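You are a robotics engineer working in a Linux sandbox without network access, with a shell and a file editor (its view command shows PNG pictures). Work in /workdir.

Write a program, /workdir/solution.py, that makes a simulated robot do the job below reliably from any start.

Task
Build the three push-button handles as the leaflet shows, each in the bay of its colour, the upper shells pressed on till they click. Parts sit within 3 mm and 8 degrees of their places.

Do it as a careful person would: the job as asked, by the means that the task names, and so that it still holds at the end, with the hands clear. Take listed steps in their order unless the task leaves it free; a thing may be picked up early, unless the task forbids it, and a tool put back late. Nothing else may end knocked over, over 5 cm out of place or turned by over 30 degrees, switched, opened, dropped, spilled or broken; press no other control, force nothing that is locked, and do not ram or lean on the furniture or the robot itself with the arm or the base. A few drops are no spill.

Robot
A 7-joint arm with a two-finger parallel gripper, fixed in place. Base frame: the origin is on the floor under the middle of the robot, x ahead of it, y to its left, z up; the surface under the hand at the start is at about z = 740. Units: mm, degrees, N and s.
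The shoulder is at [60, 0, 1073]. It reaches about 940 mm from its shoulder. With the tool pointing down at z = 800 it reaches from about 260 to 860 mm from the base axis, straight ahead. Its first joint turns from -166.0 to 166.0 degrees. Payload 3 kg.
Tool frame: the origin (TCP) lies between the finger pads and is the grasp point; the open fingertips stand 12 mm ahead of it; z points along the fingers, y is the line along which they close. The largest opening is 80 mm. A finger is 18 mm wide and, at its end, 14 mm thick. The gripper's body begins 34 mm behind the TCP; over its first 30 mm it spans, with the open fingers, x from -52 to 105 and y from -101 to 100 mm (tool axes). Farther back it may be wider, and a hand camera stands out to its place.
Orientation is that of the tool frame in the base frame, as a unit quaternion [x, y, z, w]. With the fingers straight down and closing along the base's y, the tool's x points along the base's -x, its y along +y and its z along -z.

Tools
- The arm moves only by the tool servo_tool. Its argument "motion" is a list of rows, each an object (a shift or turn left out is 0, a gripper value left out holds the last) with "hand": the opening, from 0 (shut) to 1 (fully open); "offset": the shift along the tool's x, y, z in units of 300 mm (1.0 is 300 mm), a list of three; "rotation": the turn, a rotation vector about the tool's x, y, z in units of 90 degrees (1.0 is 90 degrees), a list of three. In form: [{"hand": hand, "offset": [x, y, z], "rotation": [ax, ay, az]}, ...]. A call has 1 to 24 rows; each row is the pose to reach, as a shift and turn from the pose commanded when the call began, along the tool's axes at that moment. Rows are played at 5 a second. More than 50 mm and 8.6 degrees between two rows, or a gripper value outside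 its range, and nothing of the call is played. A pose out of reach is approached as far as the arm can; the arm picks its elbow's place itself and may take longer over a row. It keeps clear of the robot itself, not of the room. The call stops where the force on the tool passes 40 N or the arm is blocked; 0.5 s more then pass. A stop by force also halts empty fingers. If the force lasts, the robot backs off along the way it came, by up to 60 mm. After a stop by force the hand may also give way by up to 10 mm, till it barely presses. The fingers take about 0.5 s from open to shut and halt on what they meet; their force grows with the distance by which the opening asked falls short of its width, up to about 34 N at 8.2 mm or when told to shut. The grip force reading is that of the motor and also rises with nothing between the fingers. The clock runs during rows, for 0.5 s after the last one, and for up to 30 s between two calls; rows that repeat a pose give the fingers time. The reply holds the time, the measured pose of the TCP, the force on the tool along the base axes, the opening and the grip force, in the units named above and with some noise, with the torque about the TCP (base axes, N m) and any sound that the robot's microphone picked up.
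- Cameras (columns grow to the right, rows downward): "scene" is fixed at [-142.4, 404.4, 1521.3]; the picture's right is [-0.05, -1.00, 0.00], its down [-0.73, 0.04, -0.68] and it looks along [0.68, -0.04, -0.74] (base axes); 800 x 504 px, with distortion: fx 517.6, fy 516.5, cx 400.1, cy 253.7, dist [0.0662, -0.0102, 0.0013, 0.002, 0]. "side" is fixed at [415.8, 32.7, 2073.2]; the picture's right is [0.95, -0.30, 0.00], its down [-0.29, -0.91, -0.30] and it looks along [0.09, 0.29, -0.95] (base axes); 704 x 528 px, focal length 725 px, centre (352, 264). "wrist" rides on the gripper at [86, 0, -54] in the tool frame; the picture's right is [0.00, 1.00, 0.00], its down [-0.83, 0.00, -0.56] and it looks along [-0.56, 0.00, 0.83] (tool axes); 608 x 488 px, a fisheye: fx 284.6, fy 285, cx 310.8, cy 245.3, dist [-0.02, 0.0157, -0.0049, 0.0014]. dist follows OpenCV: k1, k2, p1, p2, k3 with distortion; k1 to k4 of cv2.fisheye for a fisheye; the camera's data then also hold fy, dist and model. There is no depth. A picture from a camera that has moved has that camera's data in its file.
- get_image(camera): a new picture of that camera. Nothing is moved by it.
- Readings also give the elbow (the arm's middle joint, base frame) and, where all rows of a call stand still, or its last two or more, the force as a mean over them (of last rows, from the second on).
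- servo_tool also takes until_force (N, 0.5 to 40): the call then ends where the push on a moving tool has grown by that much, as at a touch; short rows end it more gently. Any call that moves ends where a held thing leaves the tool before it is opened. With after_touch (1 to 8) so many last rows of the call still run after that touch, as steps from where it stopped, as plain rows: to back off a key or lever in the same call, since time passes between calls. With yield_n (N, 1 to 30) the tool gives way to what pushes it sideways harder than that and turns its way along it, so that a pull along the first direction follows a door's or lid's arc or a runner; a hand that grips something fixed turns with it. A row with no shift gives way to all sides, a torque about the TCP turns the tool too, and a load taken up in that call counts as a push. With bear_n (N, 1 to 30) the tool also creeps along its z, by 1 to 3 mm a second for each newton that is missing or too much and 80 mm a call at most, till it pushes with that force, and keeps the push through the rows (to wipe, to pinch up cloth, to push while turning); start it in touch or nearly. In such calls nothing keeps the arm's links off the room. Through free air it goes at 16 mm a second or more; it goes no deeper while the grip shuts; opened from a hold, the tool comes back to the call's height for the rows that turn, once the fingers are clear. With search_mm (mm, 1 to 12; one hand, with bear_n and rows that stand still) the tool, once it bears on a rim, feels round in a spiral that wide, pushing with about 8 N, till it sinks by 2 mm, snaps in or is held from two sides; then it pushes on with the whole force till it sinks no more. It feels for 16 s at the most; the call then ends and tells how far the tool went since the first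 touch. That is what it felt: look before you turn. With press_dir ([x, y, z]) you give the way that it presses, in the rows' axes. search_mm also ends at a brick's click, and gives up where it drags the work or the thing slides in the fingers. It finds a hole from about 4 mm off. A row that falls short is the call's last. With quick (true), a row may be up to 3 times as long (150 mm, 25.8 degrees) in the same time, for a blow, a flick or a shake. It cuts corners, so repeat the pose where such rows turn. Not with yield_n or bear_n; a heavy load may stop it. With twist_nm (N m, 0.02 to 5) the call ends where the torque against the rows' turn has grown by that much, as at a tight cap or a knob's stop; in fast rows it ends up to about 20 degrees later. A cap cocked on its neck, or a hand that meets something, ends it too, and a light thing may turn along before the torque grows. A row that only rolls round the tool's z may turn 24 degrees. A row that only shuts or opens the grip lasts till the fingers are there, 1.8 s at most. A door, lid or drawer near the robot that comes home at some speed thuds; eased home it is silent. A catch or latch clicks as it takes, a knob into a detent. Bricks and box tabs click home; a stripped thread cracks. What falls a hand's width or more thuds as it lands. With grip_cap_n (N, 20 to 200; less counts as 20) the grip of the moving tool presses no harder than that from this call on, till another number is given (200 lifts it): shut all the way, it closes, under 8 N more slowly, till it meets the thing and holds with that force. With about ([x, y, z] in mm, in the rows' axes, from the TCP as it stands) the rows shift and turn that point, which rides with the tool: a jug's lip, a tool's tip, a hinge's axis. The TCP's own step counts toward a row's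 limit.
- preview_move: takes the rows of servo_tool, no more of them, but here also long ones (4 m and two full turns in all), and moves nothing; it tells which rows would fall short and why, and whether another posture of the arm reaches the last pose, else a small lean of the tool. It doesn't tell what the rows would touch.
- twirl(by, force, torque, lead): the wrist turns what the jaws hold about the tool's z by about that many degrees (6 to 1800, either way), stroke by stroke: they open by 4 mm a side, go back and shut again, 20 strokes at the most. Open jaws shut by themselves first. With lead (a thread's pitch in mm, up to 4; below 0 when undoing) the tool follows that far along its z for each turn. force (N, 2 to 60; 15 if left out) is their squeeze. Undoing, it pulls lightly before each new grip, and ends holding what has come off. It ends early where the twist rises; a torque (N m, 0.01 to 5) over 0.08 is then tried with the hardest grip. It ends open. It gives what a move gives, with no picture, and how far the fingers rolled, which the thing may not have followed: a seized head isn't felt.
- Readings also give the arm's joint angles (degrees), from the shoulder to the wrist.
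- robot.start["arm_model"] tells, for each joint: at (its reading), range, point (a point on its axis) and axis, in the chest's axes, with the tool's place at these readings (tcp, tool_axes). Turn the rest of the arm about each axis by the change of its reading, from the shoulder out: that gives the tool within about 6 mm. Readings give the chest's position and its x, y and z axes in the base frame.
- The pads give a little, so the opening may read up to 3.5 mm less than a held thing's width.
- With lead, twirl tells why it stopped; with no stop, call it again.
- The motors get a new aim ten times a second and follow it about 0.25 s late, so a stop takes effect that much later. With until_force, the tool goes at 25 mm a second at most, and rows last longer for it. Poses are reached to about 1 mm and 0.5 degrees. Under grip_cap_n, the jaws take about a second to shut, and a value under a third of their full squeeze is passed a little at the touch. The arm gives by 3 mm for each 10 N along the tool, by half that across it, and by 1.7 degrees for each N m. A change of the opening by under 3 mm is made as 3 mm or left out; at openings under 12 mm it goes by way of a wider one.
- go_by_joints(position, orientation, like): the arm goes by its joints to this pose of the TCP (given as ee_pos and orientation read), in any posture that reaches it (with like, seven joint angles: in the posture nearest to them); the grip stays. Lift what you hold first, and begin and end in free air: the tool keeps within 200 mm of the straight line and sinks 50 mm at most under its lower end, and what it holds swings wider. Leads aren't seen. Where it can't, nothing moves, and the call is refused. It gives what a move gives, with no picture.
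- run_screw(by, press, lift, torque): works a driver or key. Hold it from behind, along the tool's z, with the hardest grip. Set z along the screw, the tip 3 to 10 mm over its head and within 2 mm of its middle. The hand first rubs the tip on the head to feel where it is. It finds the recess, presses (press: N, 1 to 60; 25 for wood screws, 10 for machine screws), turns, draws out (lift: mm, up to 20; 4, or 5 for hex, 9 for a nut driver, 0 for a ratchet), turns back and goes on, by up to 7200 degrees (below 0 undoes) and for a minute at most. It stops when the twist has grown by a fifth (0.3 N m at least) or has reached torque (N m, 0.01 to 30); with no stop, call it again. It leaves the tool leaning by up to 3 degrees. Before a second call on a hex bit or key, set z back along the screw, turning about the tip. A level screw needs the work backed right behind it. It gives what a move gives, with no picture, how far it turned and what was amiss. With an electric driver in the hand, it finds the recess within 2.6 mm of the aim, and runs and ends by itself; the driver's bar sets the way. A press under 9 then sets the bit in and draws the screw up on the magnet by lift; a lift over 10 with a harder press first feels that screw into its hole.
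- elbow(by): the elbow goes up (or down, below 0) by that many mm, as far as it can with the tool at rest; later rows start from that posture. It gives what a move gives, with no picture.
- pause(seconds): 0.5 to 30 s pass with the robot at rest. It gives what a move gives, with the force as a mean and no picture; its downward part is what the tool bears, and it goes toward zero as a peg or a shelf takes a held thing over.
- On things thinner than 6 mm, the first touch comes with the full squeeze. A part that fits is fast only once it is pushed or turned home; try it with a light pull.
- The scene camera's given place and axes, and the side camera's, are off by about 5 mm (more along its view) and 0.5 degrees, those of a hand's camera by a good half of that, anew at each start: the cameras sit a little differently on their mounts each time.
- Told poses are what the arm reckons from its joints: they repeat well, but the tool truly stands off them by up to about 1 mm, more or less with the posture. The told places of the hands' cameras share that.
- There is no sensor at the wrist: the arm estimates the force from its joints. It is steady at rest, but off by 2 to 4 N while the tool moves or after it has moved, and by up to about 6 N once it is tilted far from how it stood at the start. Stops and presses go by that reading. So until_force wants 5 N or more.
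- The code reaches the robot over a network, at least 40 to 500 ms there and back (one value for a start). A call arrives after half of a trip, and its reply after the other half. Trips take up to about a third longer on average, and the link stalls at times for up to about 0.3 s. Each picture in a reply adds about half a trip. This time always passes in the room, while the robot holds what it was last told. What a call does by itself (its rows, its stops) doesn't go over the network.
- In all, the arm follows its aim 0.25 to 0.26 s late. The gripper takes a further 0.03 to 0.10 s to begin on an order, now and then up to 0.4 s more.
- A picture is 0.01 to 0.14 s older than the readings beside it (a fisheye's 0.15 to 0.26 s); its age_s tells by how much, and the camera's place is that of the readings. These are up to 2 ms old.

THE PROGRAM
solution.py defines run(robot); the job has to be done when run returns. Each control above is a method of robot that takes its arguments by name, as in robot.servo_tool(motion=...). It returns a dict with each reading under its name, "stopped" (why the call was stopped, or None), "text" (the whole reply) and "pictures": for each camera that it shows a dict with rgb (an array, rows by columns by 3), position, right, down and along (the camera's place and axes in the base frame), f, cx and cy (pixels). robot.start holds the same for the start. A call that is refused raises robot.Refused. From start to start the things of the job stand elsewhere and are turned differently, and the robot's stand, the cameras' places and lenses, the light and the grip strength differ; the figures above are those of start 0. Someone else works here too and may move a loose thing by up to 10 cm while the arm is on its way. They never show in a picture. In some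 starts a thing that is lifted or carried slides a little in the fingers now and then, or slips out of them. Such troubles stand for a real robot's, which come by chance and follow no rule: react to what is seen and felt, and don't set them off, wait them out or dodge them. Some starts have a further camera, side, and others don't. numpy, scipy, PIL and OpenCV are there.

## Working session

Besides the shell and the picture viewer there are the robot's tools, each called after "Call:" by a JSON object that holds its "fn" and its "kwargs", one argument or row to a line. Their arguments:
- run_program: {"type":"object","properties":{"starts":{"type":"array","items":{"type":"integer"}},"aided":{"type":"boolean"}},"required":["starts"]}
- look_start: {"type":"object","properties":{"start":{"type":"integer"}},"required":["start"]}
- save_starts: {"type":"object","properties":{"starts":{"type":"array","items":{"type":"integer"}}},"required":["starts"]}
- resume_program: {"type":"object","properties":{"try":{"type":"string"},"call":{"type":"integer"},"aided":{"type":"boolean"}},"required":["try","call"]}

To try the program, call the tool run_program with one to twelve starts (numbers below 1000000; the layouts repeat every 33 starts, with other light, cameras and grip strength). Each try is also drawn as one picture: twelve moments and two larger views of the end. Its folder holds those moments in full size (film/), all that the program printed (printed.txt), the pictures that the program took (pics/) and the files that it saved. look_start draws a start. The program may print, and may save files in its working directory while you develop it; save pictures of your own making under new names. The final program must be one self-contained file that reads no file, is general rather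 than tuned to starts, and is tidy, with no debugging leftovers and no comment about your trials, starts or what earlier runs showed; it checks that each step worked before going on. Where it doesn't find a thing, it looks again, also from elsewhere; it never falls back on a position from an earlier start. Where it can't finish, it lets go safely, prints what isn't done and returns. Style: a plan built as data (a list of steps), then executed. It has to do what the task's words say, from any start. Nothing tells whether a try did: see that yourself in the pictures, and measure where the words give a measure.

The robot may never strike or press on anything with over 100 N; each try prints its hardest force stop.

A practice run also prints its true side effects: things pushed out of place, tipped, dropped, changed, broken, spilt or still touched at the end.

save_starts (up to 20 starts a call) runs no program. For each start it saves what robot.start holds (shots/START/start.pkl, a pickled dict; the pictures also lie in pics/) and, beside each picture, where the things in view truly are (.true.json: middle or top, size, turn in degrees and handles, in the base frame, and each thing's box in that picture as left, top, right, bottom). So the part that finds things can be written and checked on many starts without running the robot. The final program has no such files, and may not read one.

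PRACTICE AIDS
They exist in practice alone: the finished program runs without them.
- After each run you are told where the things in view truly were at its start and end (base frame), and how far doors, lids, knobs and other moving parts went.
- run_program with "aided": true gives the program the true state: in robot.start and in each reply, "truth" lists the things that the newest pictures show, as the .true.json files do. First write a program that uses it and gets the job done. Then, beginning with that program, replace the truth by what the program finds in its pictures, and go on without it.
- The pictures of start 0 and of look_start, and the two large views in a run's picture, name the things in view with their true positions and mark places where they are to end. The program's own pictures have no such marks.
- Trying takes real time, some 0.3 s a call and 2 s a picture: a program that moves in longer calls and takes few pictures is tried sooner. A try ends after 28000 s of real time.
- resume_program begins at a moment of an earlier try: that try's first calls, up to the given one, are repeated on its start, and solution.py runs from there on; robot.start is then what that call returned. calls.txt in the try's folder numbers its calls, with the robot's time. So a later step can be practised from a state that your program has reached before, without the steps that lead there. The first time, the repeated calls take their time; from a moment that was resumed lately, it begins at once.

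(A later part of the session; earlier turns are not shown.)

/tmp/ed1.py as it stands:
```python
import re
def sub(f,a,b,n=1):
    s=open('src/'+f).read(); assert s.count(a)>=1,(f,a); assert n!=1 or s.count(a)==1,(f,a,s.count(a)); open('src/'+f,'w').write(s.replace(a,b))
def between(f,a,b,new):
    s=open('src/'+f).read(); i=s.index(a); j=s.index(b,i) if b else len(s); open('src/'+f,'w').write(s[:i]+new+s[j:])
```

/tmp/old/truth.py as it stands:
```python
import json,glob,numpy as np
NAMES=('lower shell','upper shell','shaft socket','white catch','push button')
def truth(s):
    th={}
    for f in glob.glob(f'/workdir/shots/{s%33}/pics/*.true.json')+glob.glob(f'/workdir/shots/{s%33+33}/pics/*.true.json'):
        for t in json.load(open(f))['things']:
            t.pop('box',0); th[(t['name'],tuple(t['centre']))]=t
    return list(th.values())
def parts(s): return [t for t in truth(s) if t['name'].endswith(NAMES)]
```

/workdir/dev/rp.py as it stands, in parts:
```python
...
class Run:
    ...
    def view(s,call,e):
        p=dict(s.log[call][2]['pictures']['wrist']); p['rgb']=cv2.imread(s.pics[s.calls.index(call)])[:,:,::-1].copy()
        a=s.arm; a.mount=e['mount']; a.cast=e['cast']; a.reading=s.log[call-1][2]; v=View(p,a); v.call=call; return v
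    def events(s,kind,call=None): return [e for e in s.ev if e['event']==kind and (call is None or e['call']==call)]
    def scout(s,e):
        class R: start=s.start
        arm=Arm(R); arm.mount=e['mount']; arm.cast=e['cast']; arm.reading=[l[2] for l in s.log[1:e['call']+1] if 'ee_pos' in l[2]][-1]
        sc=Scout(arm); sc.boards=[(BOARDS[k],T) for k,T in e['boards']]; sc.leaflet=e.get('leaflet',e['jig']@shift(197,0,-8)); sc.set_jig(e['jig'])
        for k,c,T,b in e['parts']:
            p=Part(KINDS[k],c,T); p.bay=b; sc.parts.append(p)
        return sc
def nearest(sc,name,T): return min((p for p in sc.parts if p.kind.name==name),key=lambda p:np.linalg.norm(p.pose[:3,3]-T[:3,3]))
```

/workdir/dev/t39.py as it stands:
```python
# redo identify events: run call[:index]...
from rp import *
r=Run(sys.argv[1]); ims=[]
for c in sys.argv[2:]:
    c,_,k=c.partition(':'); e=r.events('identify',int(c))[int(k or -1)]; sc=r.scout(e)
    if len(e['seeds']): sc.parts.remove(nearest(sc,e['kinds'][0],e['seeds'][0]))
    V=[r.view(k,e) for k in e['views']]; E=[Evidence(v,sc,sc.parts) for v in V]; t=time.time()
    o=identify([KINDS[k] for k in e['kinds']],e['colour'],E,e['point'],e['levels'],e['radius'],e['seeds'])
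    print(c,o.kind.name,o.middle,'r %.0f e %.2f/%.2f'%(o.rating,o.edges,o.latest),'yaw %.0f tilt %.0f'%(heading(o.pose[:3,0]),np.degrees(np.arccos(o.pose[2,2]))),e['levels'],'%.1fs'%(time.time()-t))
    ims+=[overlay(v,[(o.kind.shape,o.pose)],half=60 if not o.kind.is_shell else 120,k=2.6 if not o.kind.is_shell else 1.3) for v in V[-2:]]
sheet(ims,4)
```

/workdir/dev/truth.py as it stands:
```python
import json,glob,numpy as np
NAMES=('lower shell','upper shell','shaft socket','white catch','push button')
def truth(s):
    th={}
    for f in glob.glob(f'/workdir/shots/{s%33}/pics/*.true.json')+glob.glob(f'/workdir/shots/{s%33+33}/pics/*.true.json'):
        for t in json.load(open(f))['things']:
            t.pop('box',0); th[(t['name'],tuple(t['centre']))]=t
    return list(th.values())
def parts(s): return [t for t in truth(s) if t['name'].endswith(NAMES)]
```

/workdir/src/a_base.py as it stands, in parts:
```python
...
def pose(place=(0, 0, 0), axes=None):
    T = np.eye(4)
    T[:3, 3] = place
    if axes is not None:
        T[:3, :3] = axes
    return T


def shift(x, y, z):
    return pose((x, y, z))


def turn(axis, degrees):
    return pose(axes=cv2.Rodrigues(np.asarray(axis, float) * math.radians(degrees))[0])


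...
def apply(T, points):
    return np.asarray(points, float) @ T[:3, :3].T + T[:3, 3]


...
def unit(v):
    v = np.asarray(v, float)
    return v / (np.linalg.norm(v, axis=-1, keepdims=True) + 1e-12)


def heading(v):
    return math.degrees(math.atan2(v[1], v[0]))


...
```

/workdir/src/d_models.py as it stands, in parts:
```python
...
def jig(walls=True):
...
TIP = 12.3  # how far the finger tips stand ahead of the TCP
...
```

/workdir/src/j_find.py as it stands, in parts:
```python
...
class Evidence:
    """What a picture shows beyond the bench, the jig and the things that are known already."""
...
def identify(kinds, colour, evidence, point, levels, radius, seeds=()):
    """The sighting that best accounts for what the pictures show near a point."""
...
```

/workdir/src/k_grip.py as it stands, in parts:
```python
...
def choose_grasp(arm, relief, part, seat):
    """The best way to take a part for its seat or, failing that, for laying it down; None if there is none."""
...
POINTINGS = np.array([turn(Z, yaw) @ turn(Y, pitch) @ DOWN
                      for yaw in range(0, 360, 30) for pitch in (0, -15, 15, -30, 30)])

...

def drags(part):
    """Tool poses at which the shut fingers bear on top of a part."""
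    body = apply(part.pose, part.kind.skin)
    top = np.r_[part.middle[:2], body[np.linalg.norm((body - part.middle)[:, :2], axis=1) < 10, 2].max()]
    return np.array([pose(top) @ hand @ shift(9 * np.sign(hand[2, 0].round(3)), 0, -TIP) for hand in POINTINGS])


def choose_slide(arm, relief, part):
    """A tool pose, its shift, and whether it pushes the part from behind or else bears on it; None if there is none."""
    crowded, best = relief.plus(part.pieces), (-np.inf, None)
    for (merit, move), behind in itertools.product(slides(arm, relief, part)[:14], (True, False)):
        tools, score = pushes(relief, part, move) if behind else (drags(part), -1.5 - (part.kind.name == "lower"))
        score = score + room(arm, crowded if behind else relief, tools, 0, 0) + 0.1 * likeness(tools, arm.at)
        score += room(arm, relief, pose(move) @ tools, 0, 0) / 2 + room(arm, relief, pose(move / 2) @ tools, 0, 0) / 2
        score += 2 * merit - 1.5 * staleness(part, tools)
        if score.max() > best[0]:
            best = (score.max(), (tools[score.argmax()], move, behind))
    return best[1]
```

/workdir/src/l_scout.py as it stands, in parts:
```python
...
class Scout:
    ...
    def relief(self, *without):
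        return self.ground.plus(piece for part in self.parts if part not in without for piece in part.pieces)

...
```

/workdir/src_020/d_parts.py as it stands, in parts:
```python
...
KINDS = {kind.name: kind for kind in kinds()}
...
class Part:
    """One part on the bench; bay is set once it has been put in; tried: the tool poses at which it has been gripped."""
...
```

```bash
cd /workdir/dev; export OMP_NUM_THREADS=1 OPENBLAS_NUM_THREADS=1; cat > t62.py <<'E'
from rp import *
from truth import parts
R=sorted(((round(np.hypot(t['centre'][0]-60,t['centre'][1])),s,t['name'],np.round(t['centre']).tolist()) for s in range(33) for t in parts(s)),reverse=True)
print(len(R)); print(*R[:14],sep='\n'); print('near',*R[-5:],sep='\n')
r=Run('021_start1000'); e=r.events('grasp',518)[-1]; sc=r.scout(e); sc.parts=[]
rel=sc.relief(); d=unit((806,-391,0)); z=sc.jig[2,3]-8
for name,rests in (('button',(0,1,2)),('catch',(0,1)),('socket',(0,)),('lower',(0,)),('upper',(0,))):
  kind=KINDS[name]
  for rest in rests:
    out=[]
    for rad in (870,890,910,930,950):
        s=''
        for yaw in ((0,) if name=='button' and rest==0 else (0,45,90,135,200,290)):
            T=turn(Z,yaw)@kind.rests[rest]; T=pose(np.array([60,0,z])+rad*d-apply(T,kind.shape.middle)*(1,1,0))@T
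            p=Part(kind,None,T); g=choose_grasp(sc.arm,rel,p,None)
            s+=('G' if g.firm else 'g') if g else 's' if choose_slide(sc.arm,rel,p) else '-'
        out.append('%d:%s'%(rad,s))
    print(name,rest,*out,flush=True)
E
timeout 570 python3 t62.py
```

```text
496
(884, 3, 'metal shaft socket', [912.0, 236.0, 748.0])
(882, 7, 'white catch', [804.0, 474.0, 749.0])
(877, 22, 'teal upper shell', [466.0, 777.0, 749.0])
(868, 26, 'white catch', [892.0, 246.0, 749.0])
(865, 32, 'white catch', [875.0, -291.0, 749.0])
(862, 26, 'teal upper shell', [506.0, 738.0, 752.0])
(861, 22, 'metal shaft socket', [859.0, 320.0, 748.0])
(851, 14, 'white catch', [810.0, -403.0, 749.0])
(850, 3, 'metal shaft socket', [837.0, 344.0, 748.0])
(848, 2, 'black push button', [824.0, 369.0, 750.0])
(847, 18, 'black push button', [853.0, 298.0, 759.0])
(843, 17, 'black push button', [852.0, 288.0, 750.0])
(843, 10, 'black push button', [791.0, -419.0, 750.0])
(838, 22, 'black push button', [808.0, 377.0, 750.0])
near
(392, 28, 'teal upper shell', [417.0, 162.0, 749.0])
(392, 27, 'yellow lower shell', [449.0, 49.0, 747.0])
(374, 19, 'teal upper shell', [433.0, -33.0, 749.0])
(361, 14, 'teal lower shell', [418.0, -46.0, 747.0])
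(332, 28, 'yellow upper shell', [392.0, 12.0, 749.0])
button 0 870:G 890:g 910:- 930:- 950:-
button 1 870:gGggGg 890:-gggg- 910:------ 930:------ 950:------
button 2 870:GgggGg 890:-g---- 910:------ 930:------ 950:------
catch 0 870:GgGgGG 890:gggggg 910:------ 930:------ 950:------
catch 1 870:ggggGG 890:--gggg 910:------ 930:------ 950:------
socket 0 870:GgGgGg 890:g---g- 910:------ 930:------ 950:------
lower 0 870:Gg--G- 890:g---g- 910:------ 930:------ 950:------
upper 0 870:GgssGs 890:g----- 910:------ 930:------ 950:------
```

```bash
cd /workdir; export OMP_NUM_THREADS=1 OPENBLAS_NUM_THREADS=1; python3 - <<'E'
exec(open('/tmp/ed1.py').read())
sub('k_grip.py','for pitch in (0, -15, 15, -30, 30)])','for pitch in (0, -15, 15, -30, 30, -45, 45, -58, 58)])')
E
cd dev; sed -i 's/(870,890,910,930,950)/(850,870,890,900,910)/; s/^print(len(R)).*//' t62.py; timeout 570 python3 t62.py
```

```text
button 0 850:G 870:G 890:g 900:- 910:-
button 1 850:GGGgGg 870:gGggGg 890:-gggg- 900:------ 910:------
button 2 850:GGggGg 870:GgggGg 890:-g---- 900:------ 910:------
catch 0 850:GgGgGG 870:GgGgGG 890:gggggg 900:------ 910:------
catch 1 850:GgGgGG 870:ggggGG 890:--gggg 900:------ 910:------
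socket 0 850:GgGgGG 870:GgGgGg 890:g---g- 900:------ 910:------
lower 0 850:GgsgGs 870:Gg--G- 890:g---gs 900:g-s--- 910:------
upper 0 850:GgssGs 870:GgssGs 890:g-s--- 900:--ss-s 910:------
```

```bash
cd /workdir; export OMP_NUM_THREADS=1 OPENBLAS_NUM_THREADS=1; python3 - <<'E'
exec(open('/tmp/ed1.py').read())
between('k_grip.py','def drags(part):','def choose_slide','''def drags(part):
    """Tool poses at which the shut fingers bear on top of a part, and how well the part will follow each one."""
    kind, body, found = part.kind, apply(part.pose, part.kind.skin), []
    hands = np.array([hand @ shift(9 * np.sign(hand[2, 0].round(3)), 0, -TIP) for hand in POINTINGS])
    for off in (0 * X, 10 * Y, -10 * Y, 22 * X, -22 * X)[:5 if kind.is_shell else 1]:
        spot = apply(part.pose, kind.shape.middle + off)[:2]
        top = np.r_[spot, body[np.linalg.norm(body[:, :2] - spot, axis=1) < 10, 2].max()]
        found.append((pose(top) @ hands, np.full(len(hands), -1.5 - (kind.name == "lower") - np.linalg.norm(off) / 12)))
    return map(np.concatenate, zip(*found))


''')
sub('k_grip.py','''else (drags(part), -1.5 - (part.kind.name == "lower"))''','else drags(part)')
E
cd dev; sed -i "s/(('button',(0,1,2)),('catch',(0,1)),('socket',(0,)),/(/" t62.py; time timeout 570 python3 t62.py
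```

```text
lower 0 850:GgsgGs 870:GgssGs 890:g--sgs 900:g-s--- 910:------
upper 0 850:GgssGs 870:GgssGs 890:g-ss-- 900:--ss-s 910:------
real	2m1.829s
user	2m1.197s
sys	0m0.584s
```

```bash
cd /workdir; export OMP_NUM_THREADS=1 OPENBLAS_NUM_THREADS=1; grep -n "\] slide " runs/0{17,18,19,20,21}_*/trace.txt | cut -c1-150; grep -n "NONE" runs/019_start35/trace.txt | head -30 | tr '\n' ' '
```

```text
runs/020_start35/trace.txt:46:[140] slide lower behind True lean 15 by [ 15.   -25.98   0.  ] went [ 21.73 -15.93  -5.61] (1.8s)
runs/020_start52/trace.txt:57:[191] slide lower behind True lean 0 by [50.  0.  0.] went [49.77  1.77 -0.55] (3.7s)
runs/020_start52/trace.txt:70:[229] slide lower behind True lean 15 by [ 15.   -25.98   0.  ] went [ 1.83 -1.22  0.53] (4.0s)
runs/020_start52/trace.txt:76:[250] slide lower behind True lean 0 by [ 15.   -25.98   0.  ] went [ 14.78 -31.7   -4.58] (2.3s)
runs/020_start54/trace.txt:136:[369] slide lower behind True lean 0 by [75.  0.  0.] went [69.95  1.87 -4.57] (2.9s)
runs/020_start68/trace.txt:46:[133] slide lower behind True lean 15 by [ 37.5  -64.95   0.  ] went [ 49.13 -33.76  -5.37] (4.3s)
runs/021_start1000/trace.txt:245:[676] slide upper behind False lean 30 by [-28.19 -10.26   0.  ] went [-26.76 -10.93  -0.1 ] (2.0s)
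runs/021_start1003/trace.txt:205:[530] slide upper behind True lean 0 by [22.98 19.28  0.  ] went [ 29.78  14.21 -17.2 ] (2.2s)
runs/021_start1009/trace.txt:61:[189] slide lower behind True lean 0 by [50.  0.  0.] went [49.45  1.64 -0.64] (3.1s)
runs/021_start1009/trace.txt:74:[227] slide lower behind True lean 0 by [ 22.98 -19.28   0.  ] went [ 25.85 -12.79  -3.87] (3.9s)
42:[117] choose_grasp NONE (0.4s) 44:[125] choose_grasp NONE (0.4s) 45:[125] choose_grasp NONE (0.4s) 49:[137] choose_grasp NONE (0.4s) 51:[145] choose_grasp NONE (0.5s) 52:[145] choose_grasp NONE (0.6s) 60:[173] choose_grasp NONE (0.5s) 62:[179] choose_grasp NONE (0.6s) 63:[179] choose_grasp NONE (0.6s) 67:[195] choose_grasp NONE (0.5s) 69:[201] choose_grasp NONE (0.5s) 70:[201] choose_grasp NONE (0.5s) 75:[217] choose_grasp NONE (0.4s) 77:[223] choose_grasp NONE (0.5s) 78:[223] choose_grasp NONE (0.5s) 82:[241] choose_grasp NONE (0.3s) 84:[247] choose_grasp NONE (0.5s) 85:[247] choose_grasp NONE (0.6s) 89:[265] choose_grasp NONE (0.5s) 91:[273] choose_grasp NONE (0.5s) 92:[273] choose_grasp NONE (0.6s) 96:[291] choose_grasp NONE (0.5s) 98:[297] choose_grasp NONE (0.5s) 99:[297] choose_grasp NONE (0.4s) 103:[315] choose_grasp NONE (0.3s) 105:[323] choose_grasp NONE (0.5s) 106:[323] choose_grasp NONE (0.5s) 110:[341] choose_grasp NONE (0.6s) 112:[347] choose_grasp NONE (0.4s) 113:[347] choose_grasp NONE (0.5s) 
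```

```bash
cd /workdir/dev; export OMP_NUM_THREADS=1 OPENBLAS_NUM_THREADS=1; python3 t52.py 020_start35:130 020_start52:180 020_start52:218 020_start52:240 020_start54:358 021_start1000:664 021_start1003:520 021_start1009:178 021_start1009:216 019_start35:323 019_start35:223 020_start68:122
```

```text
020_start35:130 lower 12 [(np.float64(0.9), -60, 30), (np.float64(0.7), -60, 50), (np.float64(0.5), -40, 50), (np.float64(0.4), -40, 30), (np.float64(0.3), -40, 75)] 0.7 7.7s (True, 15, -60, 30, array([62.68, -9.11,  5.67]))
020_start52:180 lower 5 [(np.float64(1.1), 0, 50), (np.float64(1.1), 0, 30), (np.float64(0.9), 180, 30), (np.float64(0.9), 180, 50), (np.float64(0.3), 180, 75)] 0.4 5.6s (True, 0, 0, 50, array([63.  ,  0.13,  6.78]))
020_start52:218 lower 4 [(np.float64(1.5), -60, 30), (np.float64(1.0), 180, 30), (np.float64(0.9), 180, 50), (np.float64(0.8), 180, 75)] 0.3 3.7s (True, 15, -60, 30, array([ 36.6 , -25.44,  21.32]))
020_start52:240 lower 4 [(np.float64(1.5), -60, 30), (np.float64(1.0), 180, 30), (np.float64(0.9), 180, 50), (np.float64(0.8), 180, 75)] 0.3 4.4s (True, 15, -60, 30, array([ 35.63, -25.47,  22.18]))
020_start54:358 lower 12 [(np.float64(1.5), 0, 75), (np.float64(1.3), 0, 50), (np.float64(1.3), 0, 30), (np.float64(1.2), 180, 30), (np.float64(1.2), 180, 50)] 0.5 13.0s (True, 0, 0, 75, array([-58.21,  -6.64,   4.28]))
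021_start1000:664 upper 28 [(np.float64(1.4), -160, 30), (np.float64(1.4), 180, 30), (np.float64(1.4), 160, 50), (np.float64(1.3), 180, 50), (np.float64(1.3), 160, 30)] 0.7 8.1s (False, 30, -160, 30, array([ 4.68,  6.24, 19.5 ]))
021_start1003:520 upper 36 [(np.float64(0.9), 40, 30), (np.float64(0.9), 60, 30), (np.float64(0.9), 80, 30), (np.float64(0.9), 100, 30), (np.float64(0.9), -100, 30)] 0.4 11.4s (True, 0, 40, 30, array([ 47.89, -20.9 ,  -6.97]))
021_start1009:178 lower 5 [(np.float64(1.1), 0, 50), (np.float64(1.1), 0, 30), (np.float64(0.9), 180, 30), (np.float64(0.9), 180, 50), (np.float64(0.3), 180, 75)] 0.5 4.1s (True, 0, 0, 50, array([63.  ,  0.33,  6.63]))
021_start1009:216 lower 5 [(np.float64(1.5), -60, 30), (np.float64(1.4), -40, 30), (np.float64(1.0), 180, 30), (np.float64(0.8), 180, 75), (np.float64(0.4), 180, 50)] 0.4 5.1s (True, 0, -40, 30, array([ 48.66, -17.07,  15.68]))
019_start35:323 lower 17 [(np.float64(1.3), -120, 75), (np.float64(1.2), -120, 50), (np.float64(1.1), -140, 50), (np.float64(0.7), -120, 30), (np.float64(0.6), -140, 30)] 0.6 6.3s (True, 30, -60, 30, array([63.18, -1.6 ,  7.7 ]))
019_start35:223 lower 12 [(np.float64(1.2), -120, 30), (np.float64(1.1), -120, 50), (np.float64(0.7), -100, 30), (np.float64(0.6), -140, 30), (np.float64(0.6), -80, 30)] 0.4 5.2s (True, 30, -60, 30, array([63.63,  0.96,  7.72]))
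020_start68:122 lower 12 [(np.float64(1.0), -60, 75), (np.float64(0.7), -60, 50), (np.float64(0.5), -40, 50), (np.float64(0.4), -40, 30), (np.float64(0.3), -40, 75)] 0.4 5.1s (True, 15, -60, 75, array([62.64, -3.82, 12.37]))
```

View /workdir/v/a.png

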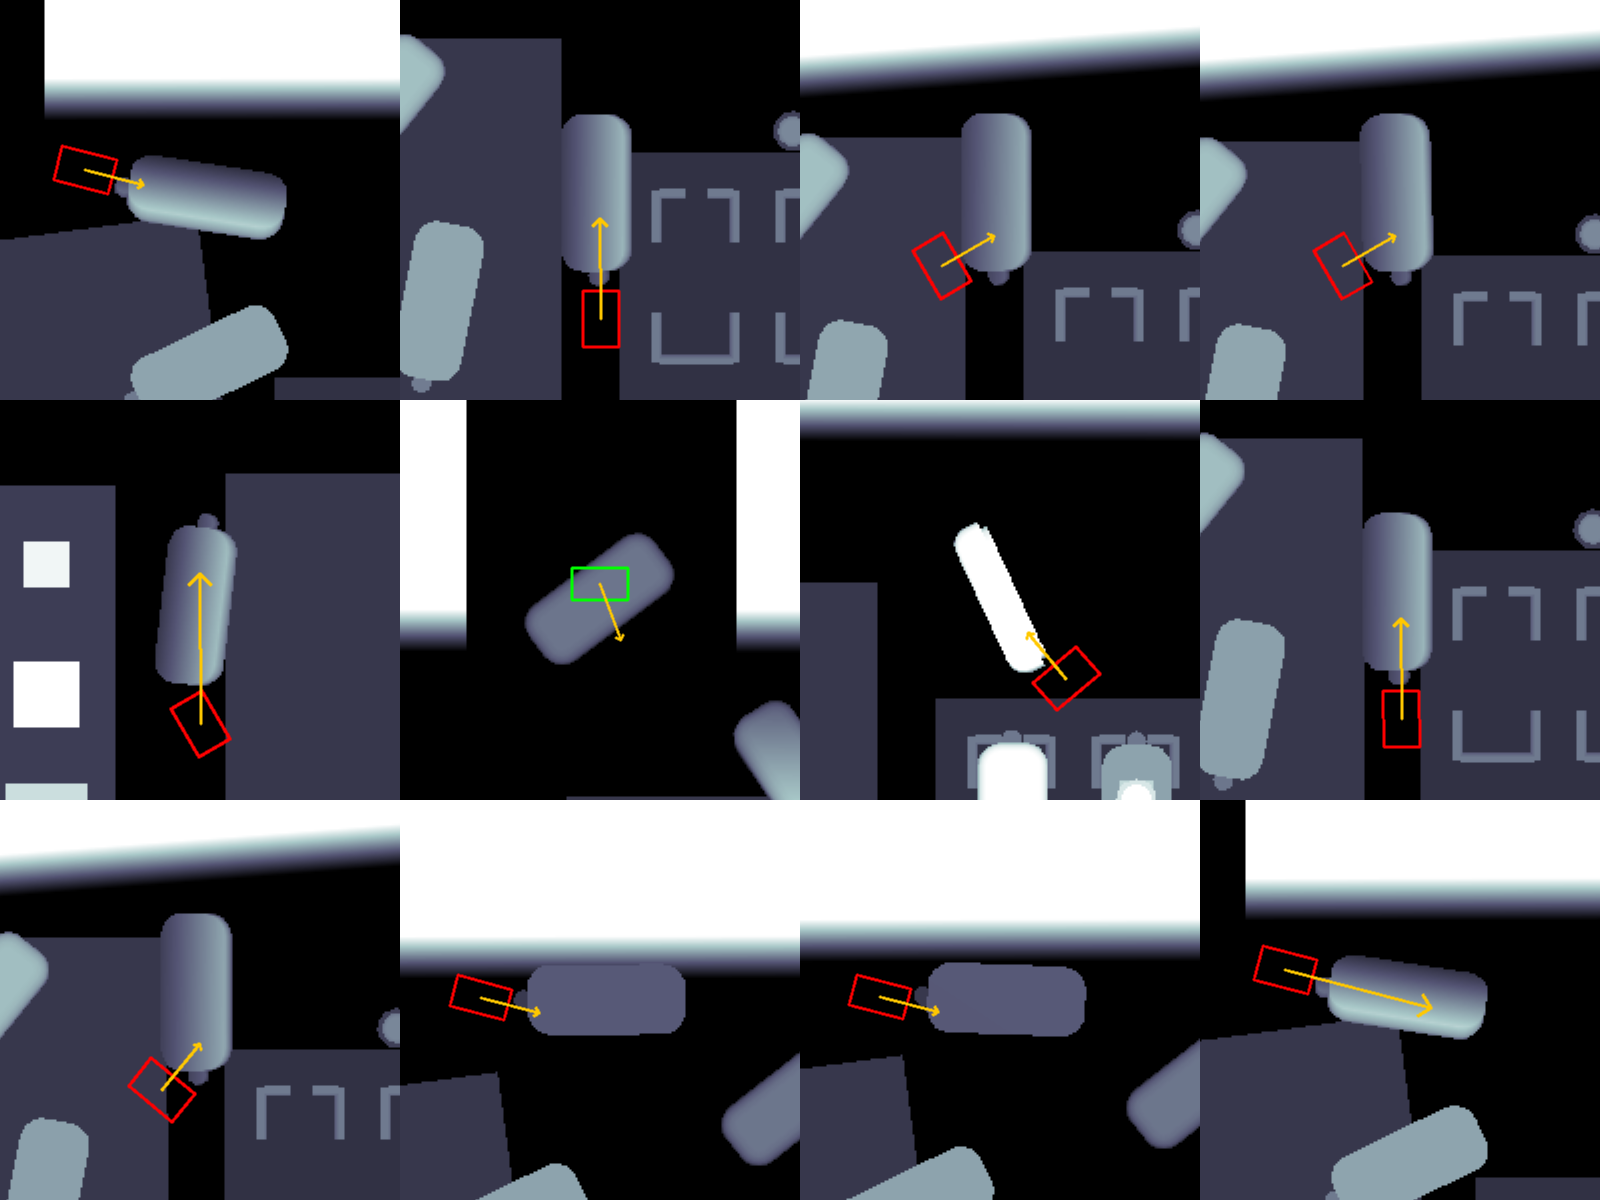

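```bash
cd /workdir; grep -n "upper" runs/021_start1003/trace.txt | cut -c1-190 | head -40; echo; grep -n "sink .* \(False\|calls [5-9]\|calls [1-9][0-9]\)" runs/021_*/trace.txt | cut -c1-160; grep -n "see_hold .* False" runs/021_*/trace.txt | cut -c1-160;  grep -h "^\[[0-9]*\] end" runs/021_*/trace.txt
```

```text
4:[75] identify CLEAR red upper mid [701.  118.7 757.8] r 3237 e 0.81/0.64 p 0.99  yaw 177.6 tilt 0.0 views [57, 69, 54, 48] (2.0s)
6:[75] identify CLEAR yellow upper mid [774.9  13.4 749.7] r 2331 e 0.85/0.84 p 0.89  yaw 25.0 tilt 0.0 views [69, 57, 75, 54] (1.6s)
9:[75] identify CLEAR teal upper mid [758.8 205.8 758.5] r 1798 e 0.76/0.58 p 0.85  yaw 166.8 tilt 0.0 views [54, 57, 51, 60] (1.2s)
188:[476] ===== put on and press the red upper shell t=698
189:[476] choose_grasp upper direct True firm True w 34 open 44 lean 0 roll -0 yaw 178 tip [-0.    0.    0.75] (0.5s)
190:[483] identify CLEAR red upper mid [700.3 118.7 757.4] r 2743 e 0.80/0.77 p 1.00  yaw 177.7 tilt 0.0 views [479, 483] (0.6s)
191:[483] choose_grasp upper direct True firm True w 34 open 44 lean 0 roll -0 yaw 178 tip [-0.    0.    0.75] (0.5s)
193:[491] see_hold upper True moved [-0.32  0.44 -0.24] rot [ 0.14 -0.04  0.02] agree 0.51 gap 33.1 (0.1s)
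196:[495] sink upper True off [-0.36 -1.6   1.23] calls 3 (0.0s)
197:[496] let_go upper at [-0.08 60.54 15.73] yaw 0.4 tilt 0.1 F [-0.4, 2.4, 0.7] (0.0s)
198:[502] measure upper red off [ 0.62 -0.37  1.41] yaw 0.1 tilt 1.5 agree [0.43] (0.2s)
200:[508] ===== put on and press the yellow upper shell t=752
201:[508] choose_grasp upper direct True firm True w 34 open 44 lean 0 roll 0 yaw -155 tip [0.   0.   0.75] (0.3s)
202:[515] identify CLEAR yellow upper mid [752.7  -6.3 766.1] r 764 e 0.49/0.41 p 0.51  yaw -155.0 tilt 91.0 views [511, 515] (3.5s)
204:[530] identify CLEAR yellow upper mid [782.5   7.9 748.9] r 3120 e 0.89/0.85 p 0.99  yaw 28.4 tilt 0.0 views [527, 530] (1.0s)
205:[530] slide upper behind True lean 0 by [22.98 19.28  0.  ] went [ 29.78  14.21 -17.2 ] (2.2s)
206:[530] choose_grasp upper direct True firm True w 34 open 44 lean 0 roll -0 yaw -152 tip [-6.    0.    0.75] (0.2s)
207:[537] identify CLEAR yellow upper mid [782.5   7.7 748.9] r 2832 e 0.83/0.81 p 0.93  yaw 28.4 tilt 0.0 views [533, 537] (0.6s)
208:[537] choose_grasp upper direct True firm True w 34 open 44 lean 0 roll 0 yaw -152 tip [-6.    0.    0.75] (0.2s)
210:[547] see_hold upper True moved [-0.81  0.43  0.47] rot [-0.04 -0.7   0.08] agree 0.65 gap 32.7 (0.0s)
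213:[552] sink upper True off [ 0.75 -0.04  0.77] calls 4 (0.0s)
214:[553] let_go upper at [-0.02 -0.11 15.23] yaw 0.2 tilt 0.2 F [0.1, 2.5, 0.8] (0.0s)
215:[559] measure upper yellow off [-1.02 -0.26  1.85] yaw 0.1 tilt 0.7 agree [0.59] (0.2s)
217:[565] ===== put on and press the teal upper shell t=837
218:[565] choose_grasp upper direct True firm True w 34 open 44 lean 0 roll 0 yaw 167 tip [-0.    0.    0.75] (0.5s)
219:[574] identify CLEAR teal upper mid [758.2 206.1 758. ] r 2472 e 0.78/0.82 p 0.88  yaw 166.8 tilt 0.0 views [570, 574] (0.8s)
220:[574] choose_grasp upper direct True firm True w 34 open 44 lean 0 roll 0 yaw 167 tip [-0.    0.    0.75] (0.6s)
222:[582] see_hold upper True moved [-0.5   0.43  0.2 ] rot [-0.34 -0.23 -0.01] agree 0.56 gap 33.1 (0.1s)
225:[586] sink upper True off [-0.61 -0.43 -0.26] calls 3 (0.0s)
226:[587] let_go upper at [  0.11 -62.03  14.57] yaw 0.3 tilt 0.3 F [0.6, 1.3, 1.8] (0.0s)
227:[593] measure upper teal off [ 0.51 -0.03  0.7 ] yaw 0.1 tilt 0.6 agree [0.48] (0.2s)
230:[605] measure upper red off [ 0.54 -0.18 -0.57] yaw -0.1 tilt 0.8 agree [0.54] (0.3s)
231:[611] measure upper yellow off [ 0.34 -0.46 -0.23] yaw 0.3 tilt 0.7 agree [0.71] (0.4s)
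232:[617] measure upper teal off [ 0.1   0.24 -1.35] yaw 0.2 tilt 3.0 agree [0.63] (0.2s)

runs/021_start1005/trace.txt:240:[620] sink upper True off [-4.71  0.84 -0.69] calls 8 (0.1s)
runs/021_start1009/trace.txt:145:[406] sink catch True off [-0.7  -1.55  0.32] calls 5 (0.0s)
[815] end t=1306 cpu 263
[746] end t=1310 cpu 208
[714] end t=1091 cpu 190
[619] end t=910 cpu 179
[653] end t=921 cpu 167
[653] end t=970 cpu 204
[728] end t=1057 cpu 204
[554] end t=882 cpu 153
[686] end t=1170 cpu 209
[688] end t=1013 cpu 223
```

View /workdir/runs/021_start1003/film.png

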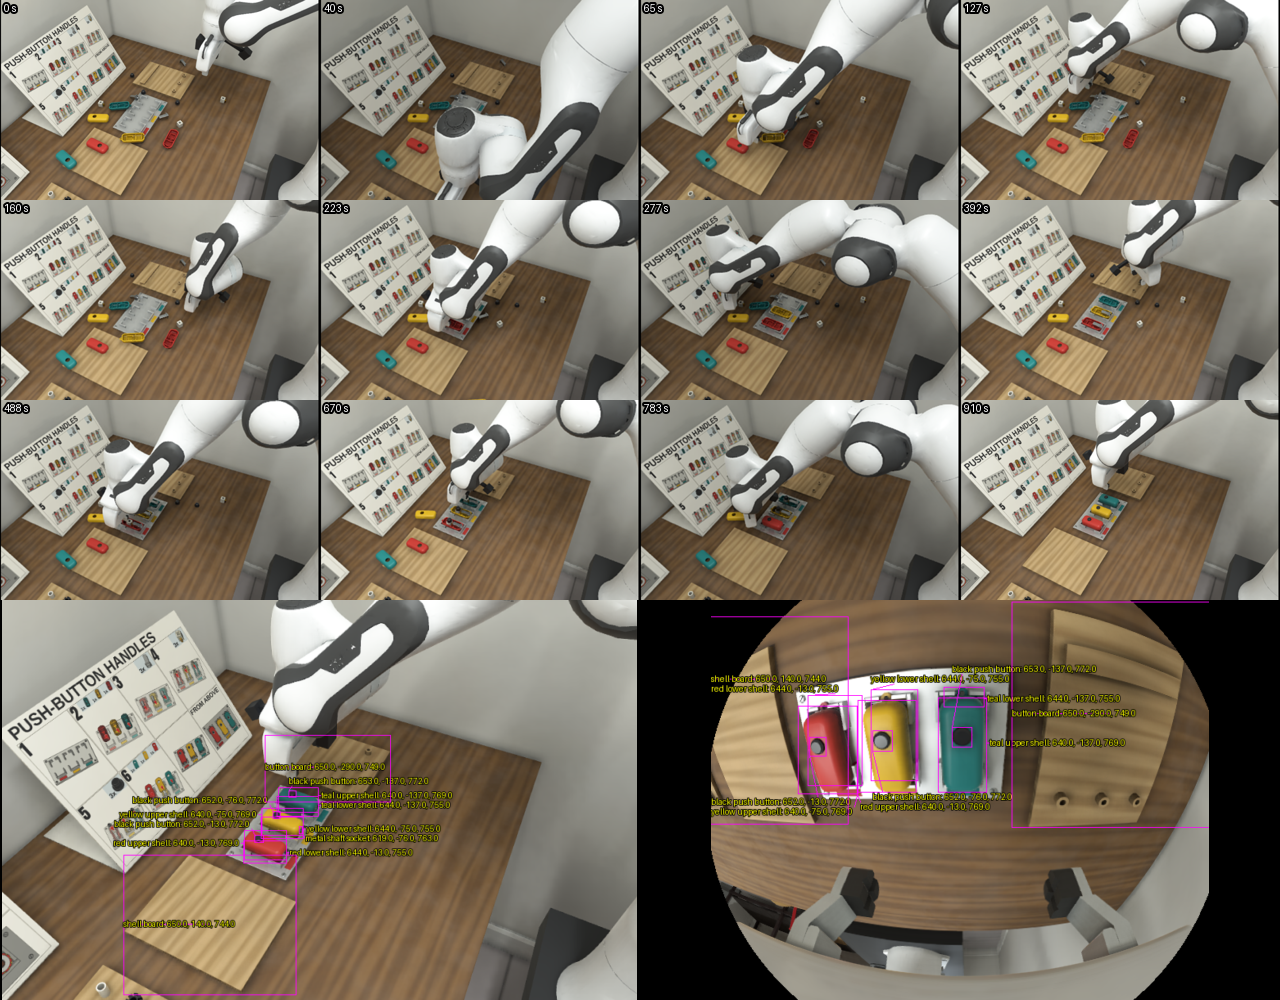

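```bash
cd /workdir/dev; export OMP_NUM_THREADS=1 OPENBLAS_NUM_THREADS=1; python3 t39.py 021_start1003 515 530; sed -n 228,246p ../runs/021_start1005/trace.txt | cut -c1-200
```

```text
515 upper [752.71  -6.31 766.07] r 764 e 0.49/0.41 yaw -155 tilt 91 [np.float64(740.0297247800778)] 3.0s
530 upper [782.49   7.9  748.87] r 3120 e 0.89/0.85 yaw 28 tilt 0 [np.float64(740.0297247800778)] 0.5s
[603] identify CLEAR teal upper mid [255.  505.2 758.9] r 2240 e 0.73/0.73 p 0.85  yaw 166.0 tilt 0.0 views [599, 603] (0.6s)
[603] choose_grasp upper direct True firm True w 34 open 44 lean 0 roll -0 yaw 166 tip [-0.    0.    0.75] (0.5s)
[608] take gap 33.1 (0.1s)
[611] see_hold upper True moved [-0.12  0.19 -0.16] rot [ 0.04  0.03 -0.  ] agree 0.45 gap 33.1 (0.1s)
[611] register [ 0.79 -0.34 -0.4 ] yaw 0.14 (0.1s)
[614]     servo_tool stop: stopped in row 11: touch [] z 36.7 F [-0.3, -1.1, 2.6] gap 33.1
[615]     servo_tool stop: None ['the tool went since the first touch: [-4.3, -6.1, -3.8]'] z 32.6 F [-1.4, -1.5, 5.1] gap 33.1
[616]     servo_tool stop: stopped in row 2: touch [] z 32.2 F [-1.6, -1.9, 2.0] gap 33.1
[617]     servo_tool stop: stopped in row 2: touch [] z 31.9 F [-1.6, -0.2, 2.5] gap 33.1
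[618]     servo_tool stop: stopped in row 3: touch [] z 32.6 F [-2.6, -1.8, 3.4] gap 33.1
[619]     servo_tool stop: stopped in row 2: touch [] z 32.5 F [-1.6, -2.2, 3.7] gap 33.1
[620]     servo_tool stop: stopped in row 2: it sank and bears again, or is held from two sides ['the tool went since the first touch: [-1.6, 1.4, -5.3]'] z 26.9 F [-0.3, 0.2, 3.0] gap 33.1
[620] sink upper True off [-4.71  0.84 -0.69] calls 8 (0.1s)
[621] let_go upper at [ -3.79 -61.76  13.56] yaw 0.4 tilt 0.8 F [-0.4, -1.1, -0.6] (0.0s)
[627] measure upper teal off [-0.07 -0.26  0.96] yaw 0.3 tilt 1.4 agree [0.47] (0.2s)
[632]     servo_tool stop: stopped in row 19: touch ['heard: snap'] z 41.3 F [-2.4, -1.4, 4.3] gap 0.0
[633] ===== look the handles over t=947
[639] measure upper red off [ 0.17  0.19 -0.2 ] yaw 0.1 tilt 0.7 agree [0.58] (0.3s)
[645] measure upper yellow off [-0.07 -0.67 -1.05] yaw 0.3 tilt 2.7 agree [0.68] (0.3s)
```

View /workdir/v/a.png

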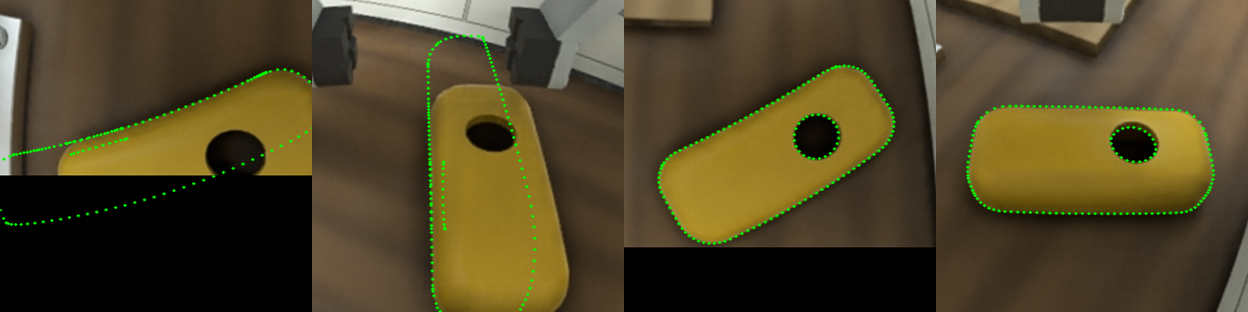

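```bash
cd /workdir/dev; export OMP_NUM_THREADS=1 OPENBLAS_NUM_THREADS=1; awk '/fit the catch in the red bay/,/check the red/' ../runs/021_start1003/trace.txt | grep -v "measure\|register" | cut -c1-170; cat > t63.py <<'E'
from rp import *
r=Run('021_start1003'); e=r.events('identify',515)[-1]; sc=r.scout(e); sc.parts.remove(nearest(sc,e['kinds'][0],e['seeds'][0]))
E=[Evidence(r.view(k,e),sc,sc.parts) for k in e['views']]
for rad in (8,16,24,32):
    t=time.time(); o=identify([KINDS[k] for k in e['kinds']],e['colour'],E,e['point'],e['levels'],rad,e['seeds'])
    print(rad,o.middle,'r %.0f e %.2f/%.2f'%(o.rating,o.edges,o.latest),'yaw %.0f tilt %.0f'%(heading(o.pose[:3,0]),np.degrees(np.arccos(o.pose[2,2]))),'%.1fs'%(time.time()-t))
E
python3 t63.py
```

```text
[294] ===== fit the catch in the red bay t=446
[294] choose_grasp catch direct True firm True w 16 open 26 lean 0 roll -0 yaw 61 tip [ 0.  -0.  13.5] (1.1s)
[301] identify CLEAR None catch mid [490.8 -97.3 750.4] r 755 e 0.82/0.81 p 0.92  yaw 60.4 tilt 0.0 views [297, 301] (0.3s)
[301] choose_grasp catch direct True firm True w 16 open 26 lean 0 roll 0 yaw 60 tip [ 0.  -0.  13.5] (0.8s)
[306] take gap 14.8 (0.1s)
[309] see_hold catch True moved [ 0.24  0.53 -0.13] rot [0.21 0.38 0.12] agree 0.77 gap 14.8 (0.0s)
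[314]     servo_tool stop: stopped in row 8: touch [] z 28.5 F [0.5, 0.2, 1.6] gap 14.8
[314] sink catch True off [ 0.34 -0.07  0.55] calls 4 (0.0s)
[315] let_go catch at [12.95 62.14  3.13] yaw 0.3 tilt 0.3 F [0.6, 0.3, 1.2] (0.0s)
[321] ===== fit the catch in the yellow bay t=492
[321] choose_grasp catch direct True firm True w 16 open 26 lean 0 roll 0 yaw -167 tip [-0.   0.  13.5] (0.5s)
[330] identify CLEAR None catch mid [803.8 -49.8 750.5] r 732 e 0.76/0.72 p 0.97  yaw 13.0 tilt 0.0 views [324, 330] (0.2s)
[330] choose_grasp catch direct True firm True w 16 open 26 lean 0 roll -0 yaw -167 tip [-0.   0.  13.5] (0.3s)
[335] take gap 14.8 (0.1s)
[338] see_hold catch True moved [ 0.46  0.62 -0.54] rot [-0.37  0.35  0.23] agree 0.68 gap 14.8 (0.0s)
[343]     servo_tool stop: stopped in row 8: touch [] z 29.1 F [-0.4, 1.8, 4.0] gap 14.8
[343] sink catch True off [0.42 0.27 0.74] calls 4 (0.0s)
[344] let_go catch at [12.06 -0.2   3.53] yaw -0.1 tilt 0.3 F [0.1, 1.9, 1.4] (0.0s)
[350] ===== fit the catch in the teal bay t=530
[350] choose_grasp catch direct True firm True w 16 open 26 lean 0 roll 0 yaw -177 tip [-0.   0.  13.5] (1.2s)
[357] identify CLEAR None catch mid [ 387.6 -283.3  750.5] r 745 e 0.79/0.78 p 0.91  yaw 2.9 tilt 0.0 views [353, 357] (0.3s)
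[357] choose_grasp catch direct True firm True w 16 open 26 lean 0 roll 0 yaw -177 tip [-0.   0.  13.5] (0.7s)
[362] take gap 15.2 (0.1s)
[365] see_hold catch True moved [ 0.7   0.61 -0.5 ] rot [-0.26  0.29  0.16] agree 0.67 gap 15.2 (0.0s)
[370]     servo_tool stop: stopped in row 8: touch [] z 29.6 F [1.1, 2.1, 3.4] gap 15.2
[370] sink catch True off [-0.4  -0.24  0.57] calls 4 (0.0s)
[371] let_go catch at [ 11.89 -61.92   3.49] yaw 0.1 tilt 0.3 F [1.2, 2.0, 3.0] (0.0s)
[377] ===== fit the button in the red bay t=564
[377] choose_grasp button direct True firm True w 14 open 24 lean 0 roll -0 yaw -180 tip [ 0.   0.  12.5] (1.8s)
[388] identify CLEAR None button mid [ 784.  -246.5  750. ] r 314 e 0.68/0.54 p 0.38  yaw 179.4 tilt 0.0 views [382, 388] (0.4s)
[388] choose_grasp button direct True firm True w 14 open 24 lean 0 roll 0 yaw 179 tip [ 0.   0.  12.5] (2.2s)
[393] take gap 12.9 (0.1s)
[396] see_hold button True moved [0.06 0.43 0.1 ] rot [0.05 0.63 0.  ] agree 0.67 gap 12.9 (0.1s)
[399]     servo_tool stop: stopped in row 7: touch [] z 38.9 F [-0.4, 2.5, 3.7] gap 12.9
[399] sink button True off [ 0.71  0.1  -0.35] calls 2 (0.0s)
[400] let_go button at [12.69 62.86 13.69] yaw -0.2 tilt 0.1 F [-0.5, 2.5, 3.2] (0.0s)
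[406] ===== fit the button in the yellow bay t=605
[406] choose_grasp button direct True firm True w 14 open 24 lean 0 roll -0 yaw 177 tip [ 0.   0.  12.5] (3.6s)
[413] identify CLEAR None button mid [ 542.8 -187.5  749.9] r 317 e 0.68/0.53 p 0.39  yaw 70.4 tilt 0.0 views [409, 413] (0.6s)
[413] choose_grasp button direct True firm True w 14 open 24 lean 0 roll -0 yaw 175 tip [ 0.   0.  12.5] (3.1s)
[418] take gap 12.2 (0.1s)
[423] see_hold button True moved [-0.11  0.4   0.24] rot [-0.02  1.25  0.01] agree 0.71 gap 12.2 (0.1s)
[426] sink button True off [ 0.08  0.22 -0.48] calls 2 (0.0s)
[427] let_go button at [12.02  0.24 12.21] yaw -0.2 tilt 0.4 F [0.4, 0.9, 1.1] (0.0s)
[433] ===== fit the button in the teal bay t=642
[433] choose_grasp button direct True firm True w 14 open 24 lean 0 roll -0 yaw -180 tip [ 0.   0.  12.5] (3.5s)
[440] identify CLEAR None button mid [ 470.1 -209.4  749.9] r 420 e 0.71/0.55 p 0.62  yaw 165.5 tilt 0.0 views [436, 440] (0.3s)
[440] choose_grasp button direct True firm True w 14 open 24 lean 0 roll -0 yaw -180 tip [ 0.   0.  12.5] (3.7s)
[445] take gap 12.5 (0.1s)
[448] see_hold button True moved [-0.06  0.42  0.25] rot [-0.09  0.87  0.02] agree 0.66 gap 12.5 (0.0s)
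[451]     servo_tool stop: stopped in row 7: touch [] z 39.4 F [1.0, -1.2, 3.5] gap 12.5
[451] sink button True off [ 0.15  0.18 -0.32] calls 2 (0.0s)
[452] let_go button at [ 12.82 -61.88  13.61] yaw 0.1 tilt 0.3 F [0.9, -1.2, 3.3] (0.0s)
[458] ===== check the red bay t=680
8 [752.71  -6.31 766.07] r 764 e 0.49/0.41 yaw -155 tilt 91 2.6s
16 [781.42  -2.16 749.27] r 608 e 0.47/0.53 yaw -155 tilt 0 1.2s
24 [759.75 -12.3  749.02] r 2469 e 0.87/0.85 yaw 25 tilt 0 1.1s
32 [759.75 -12.3  749.02] r 2469 e 0.87/0.85 yaw 25 tilt 0 0.8s
```

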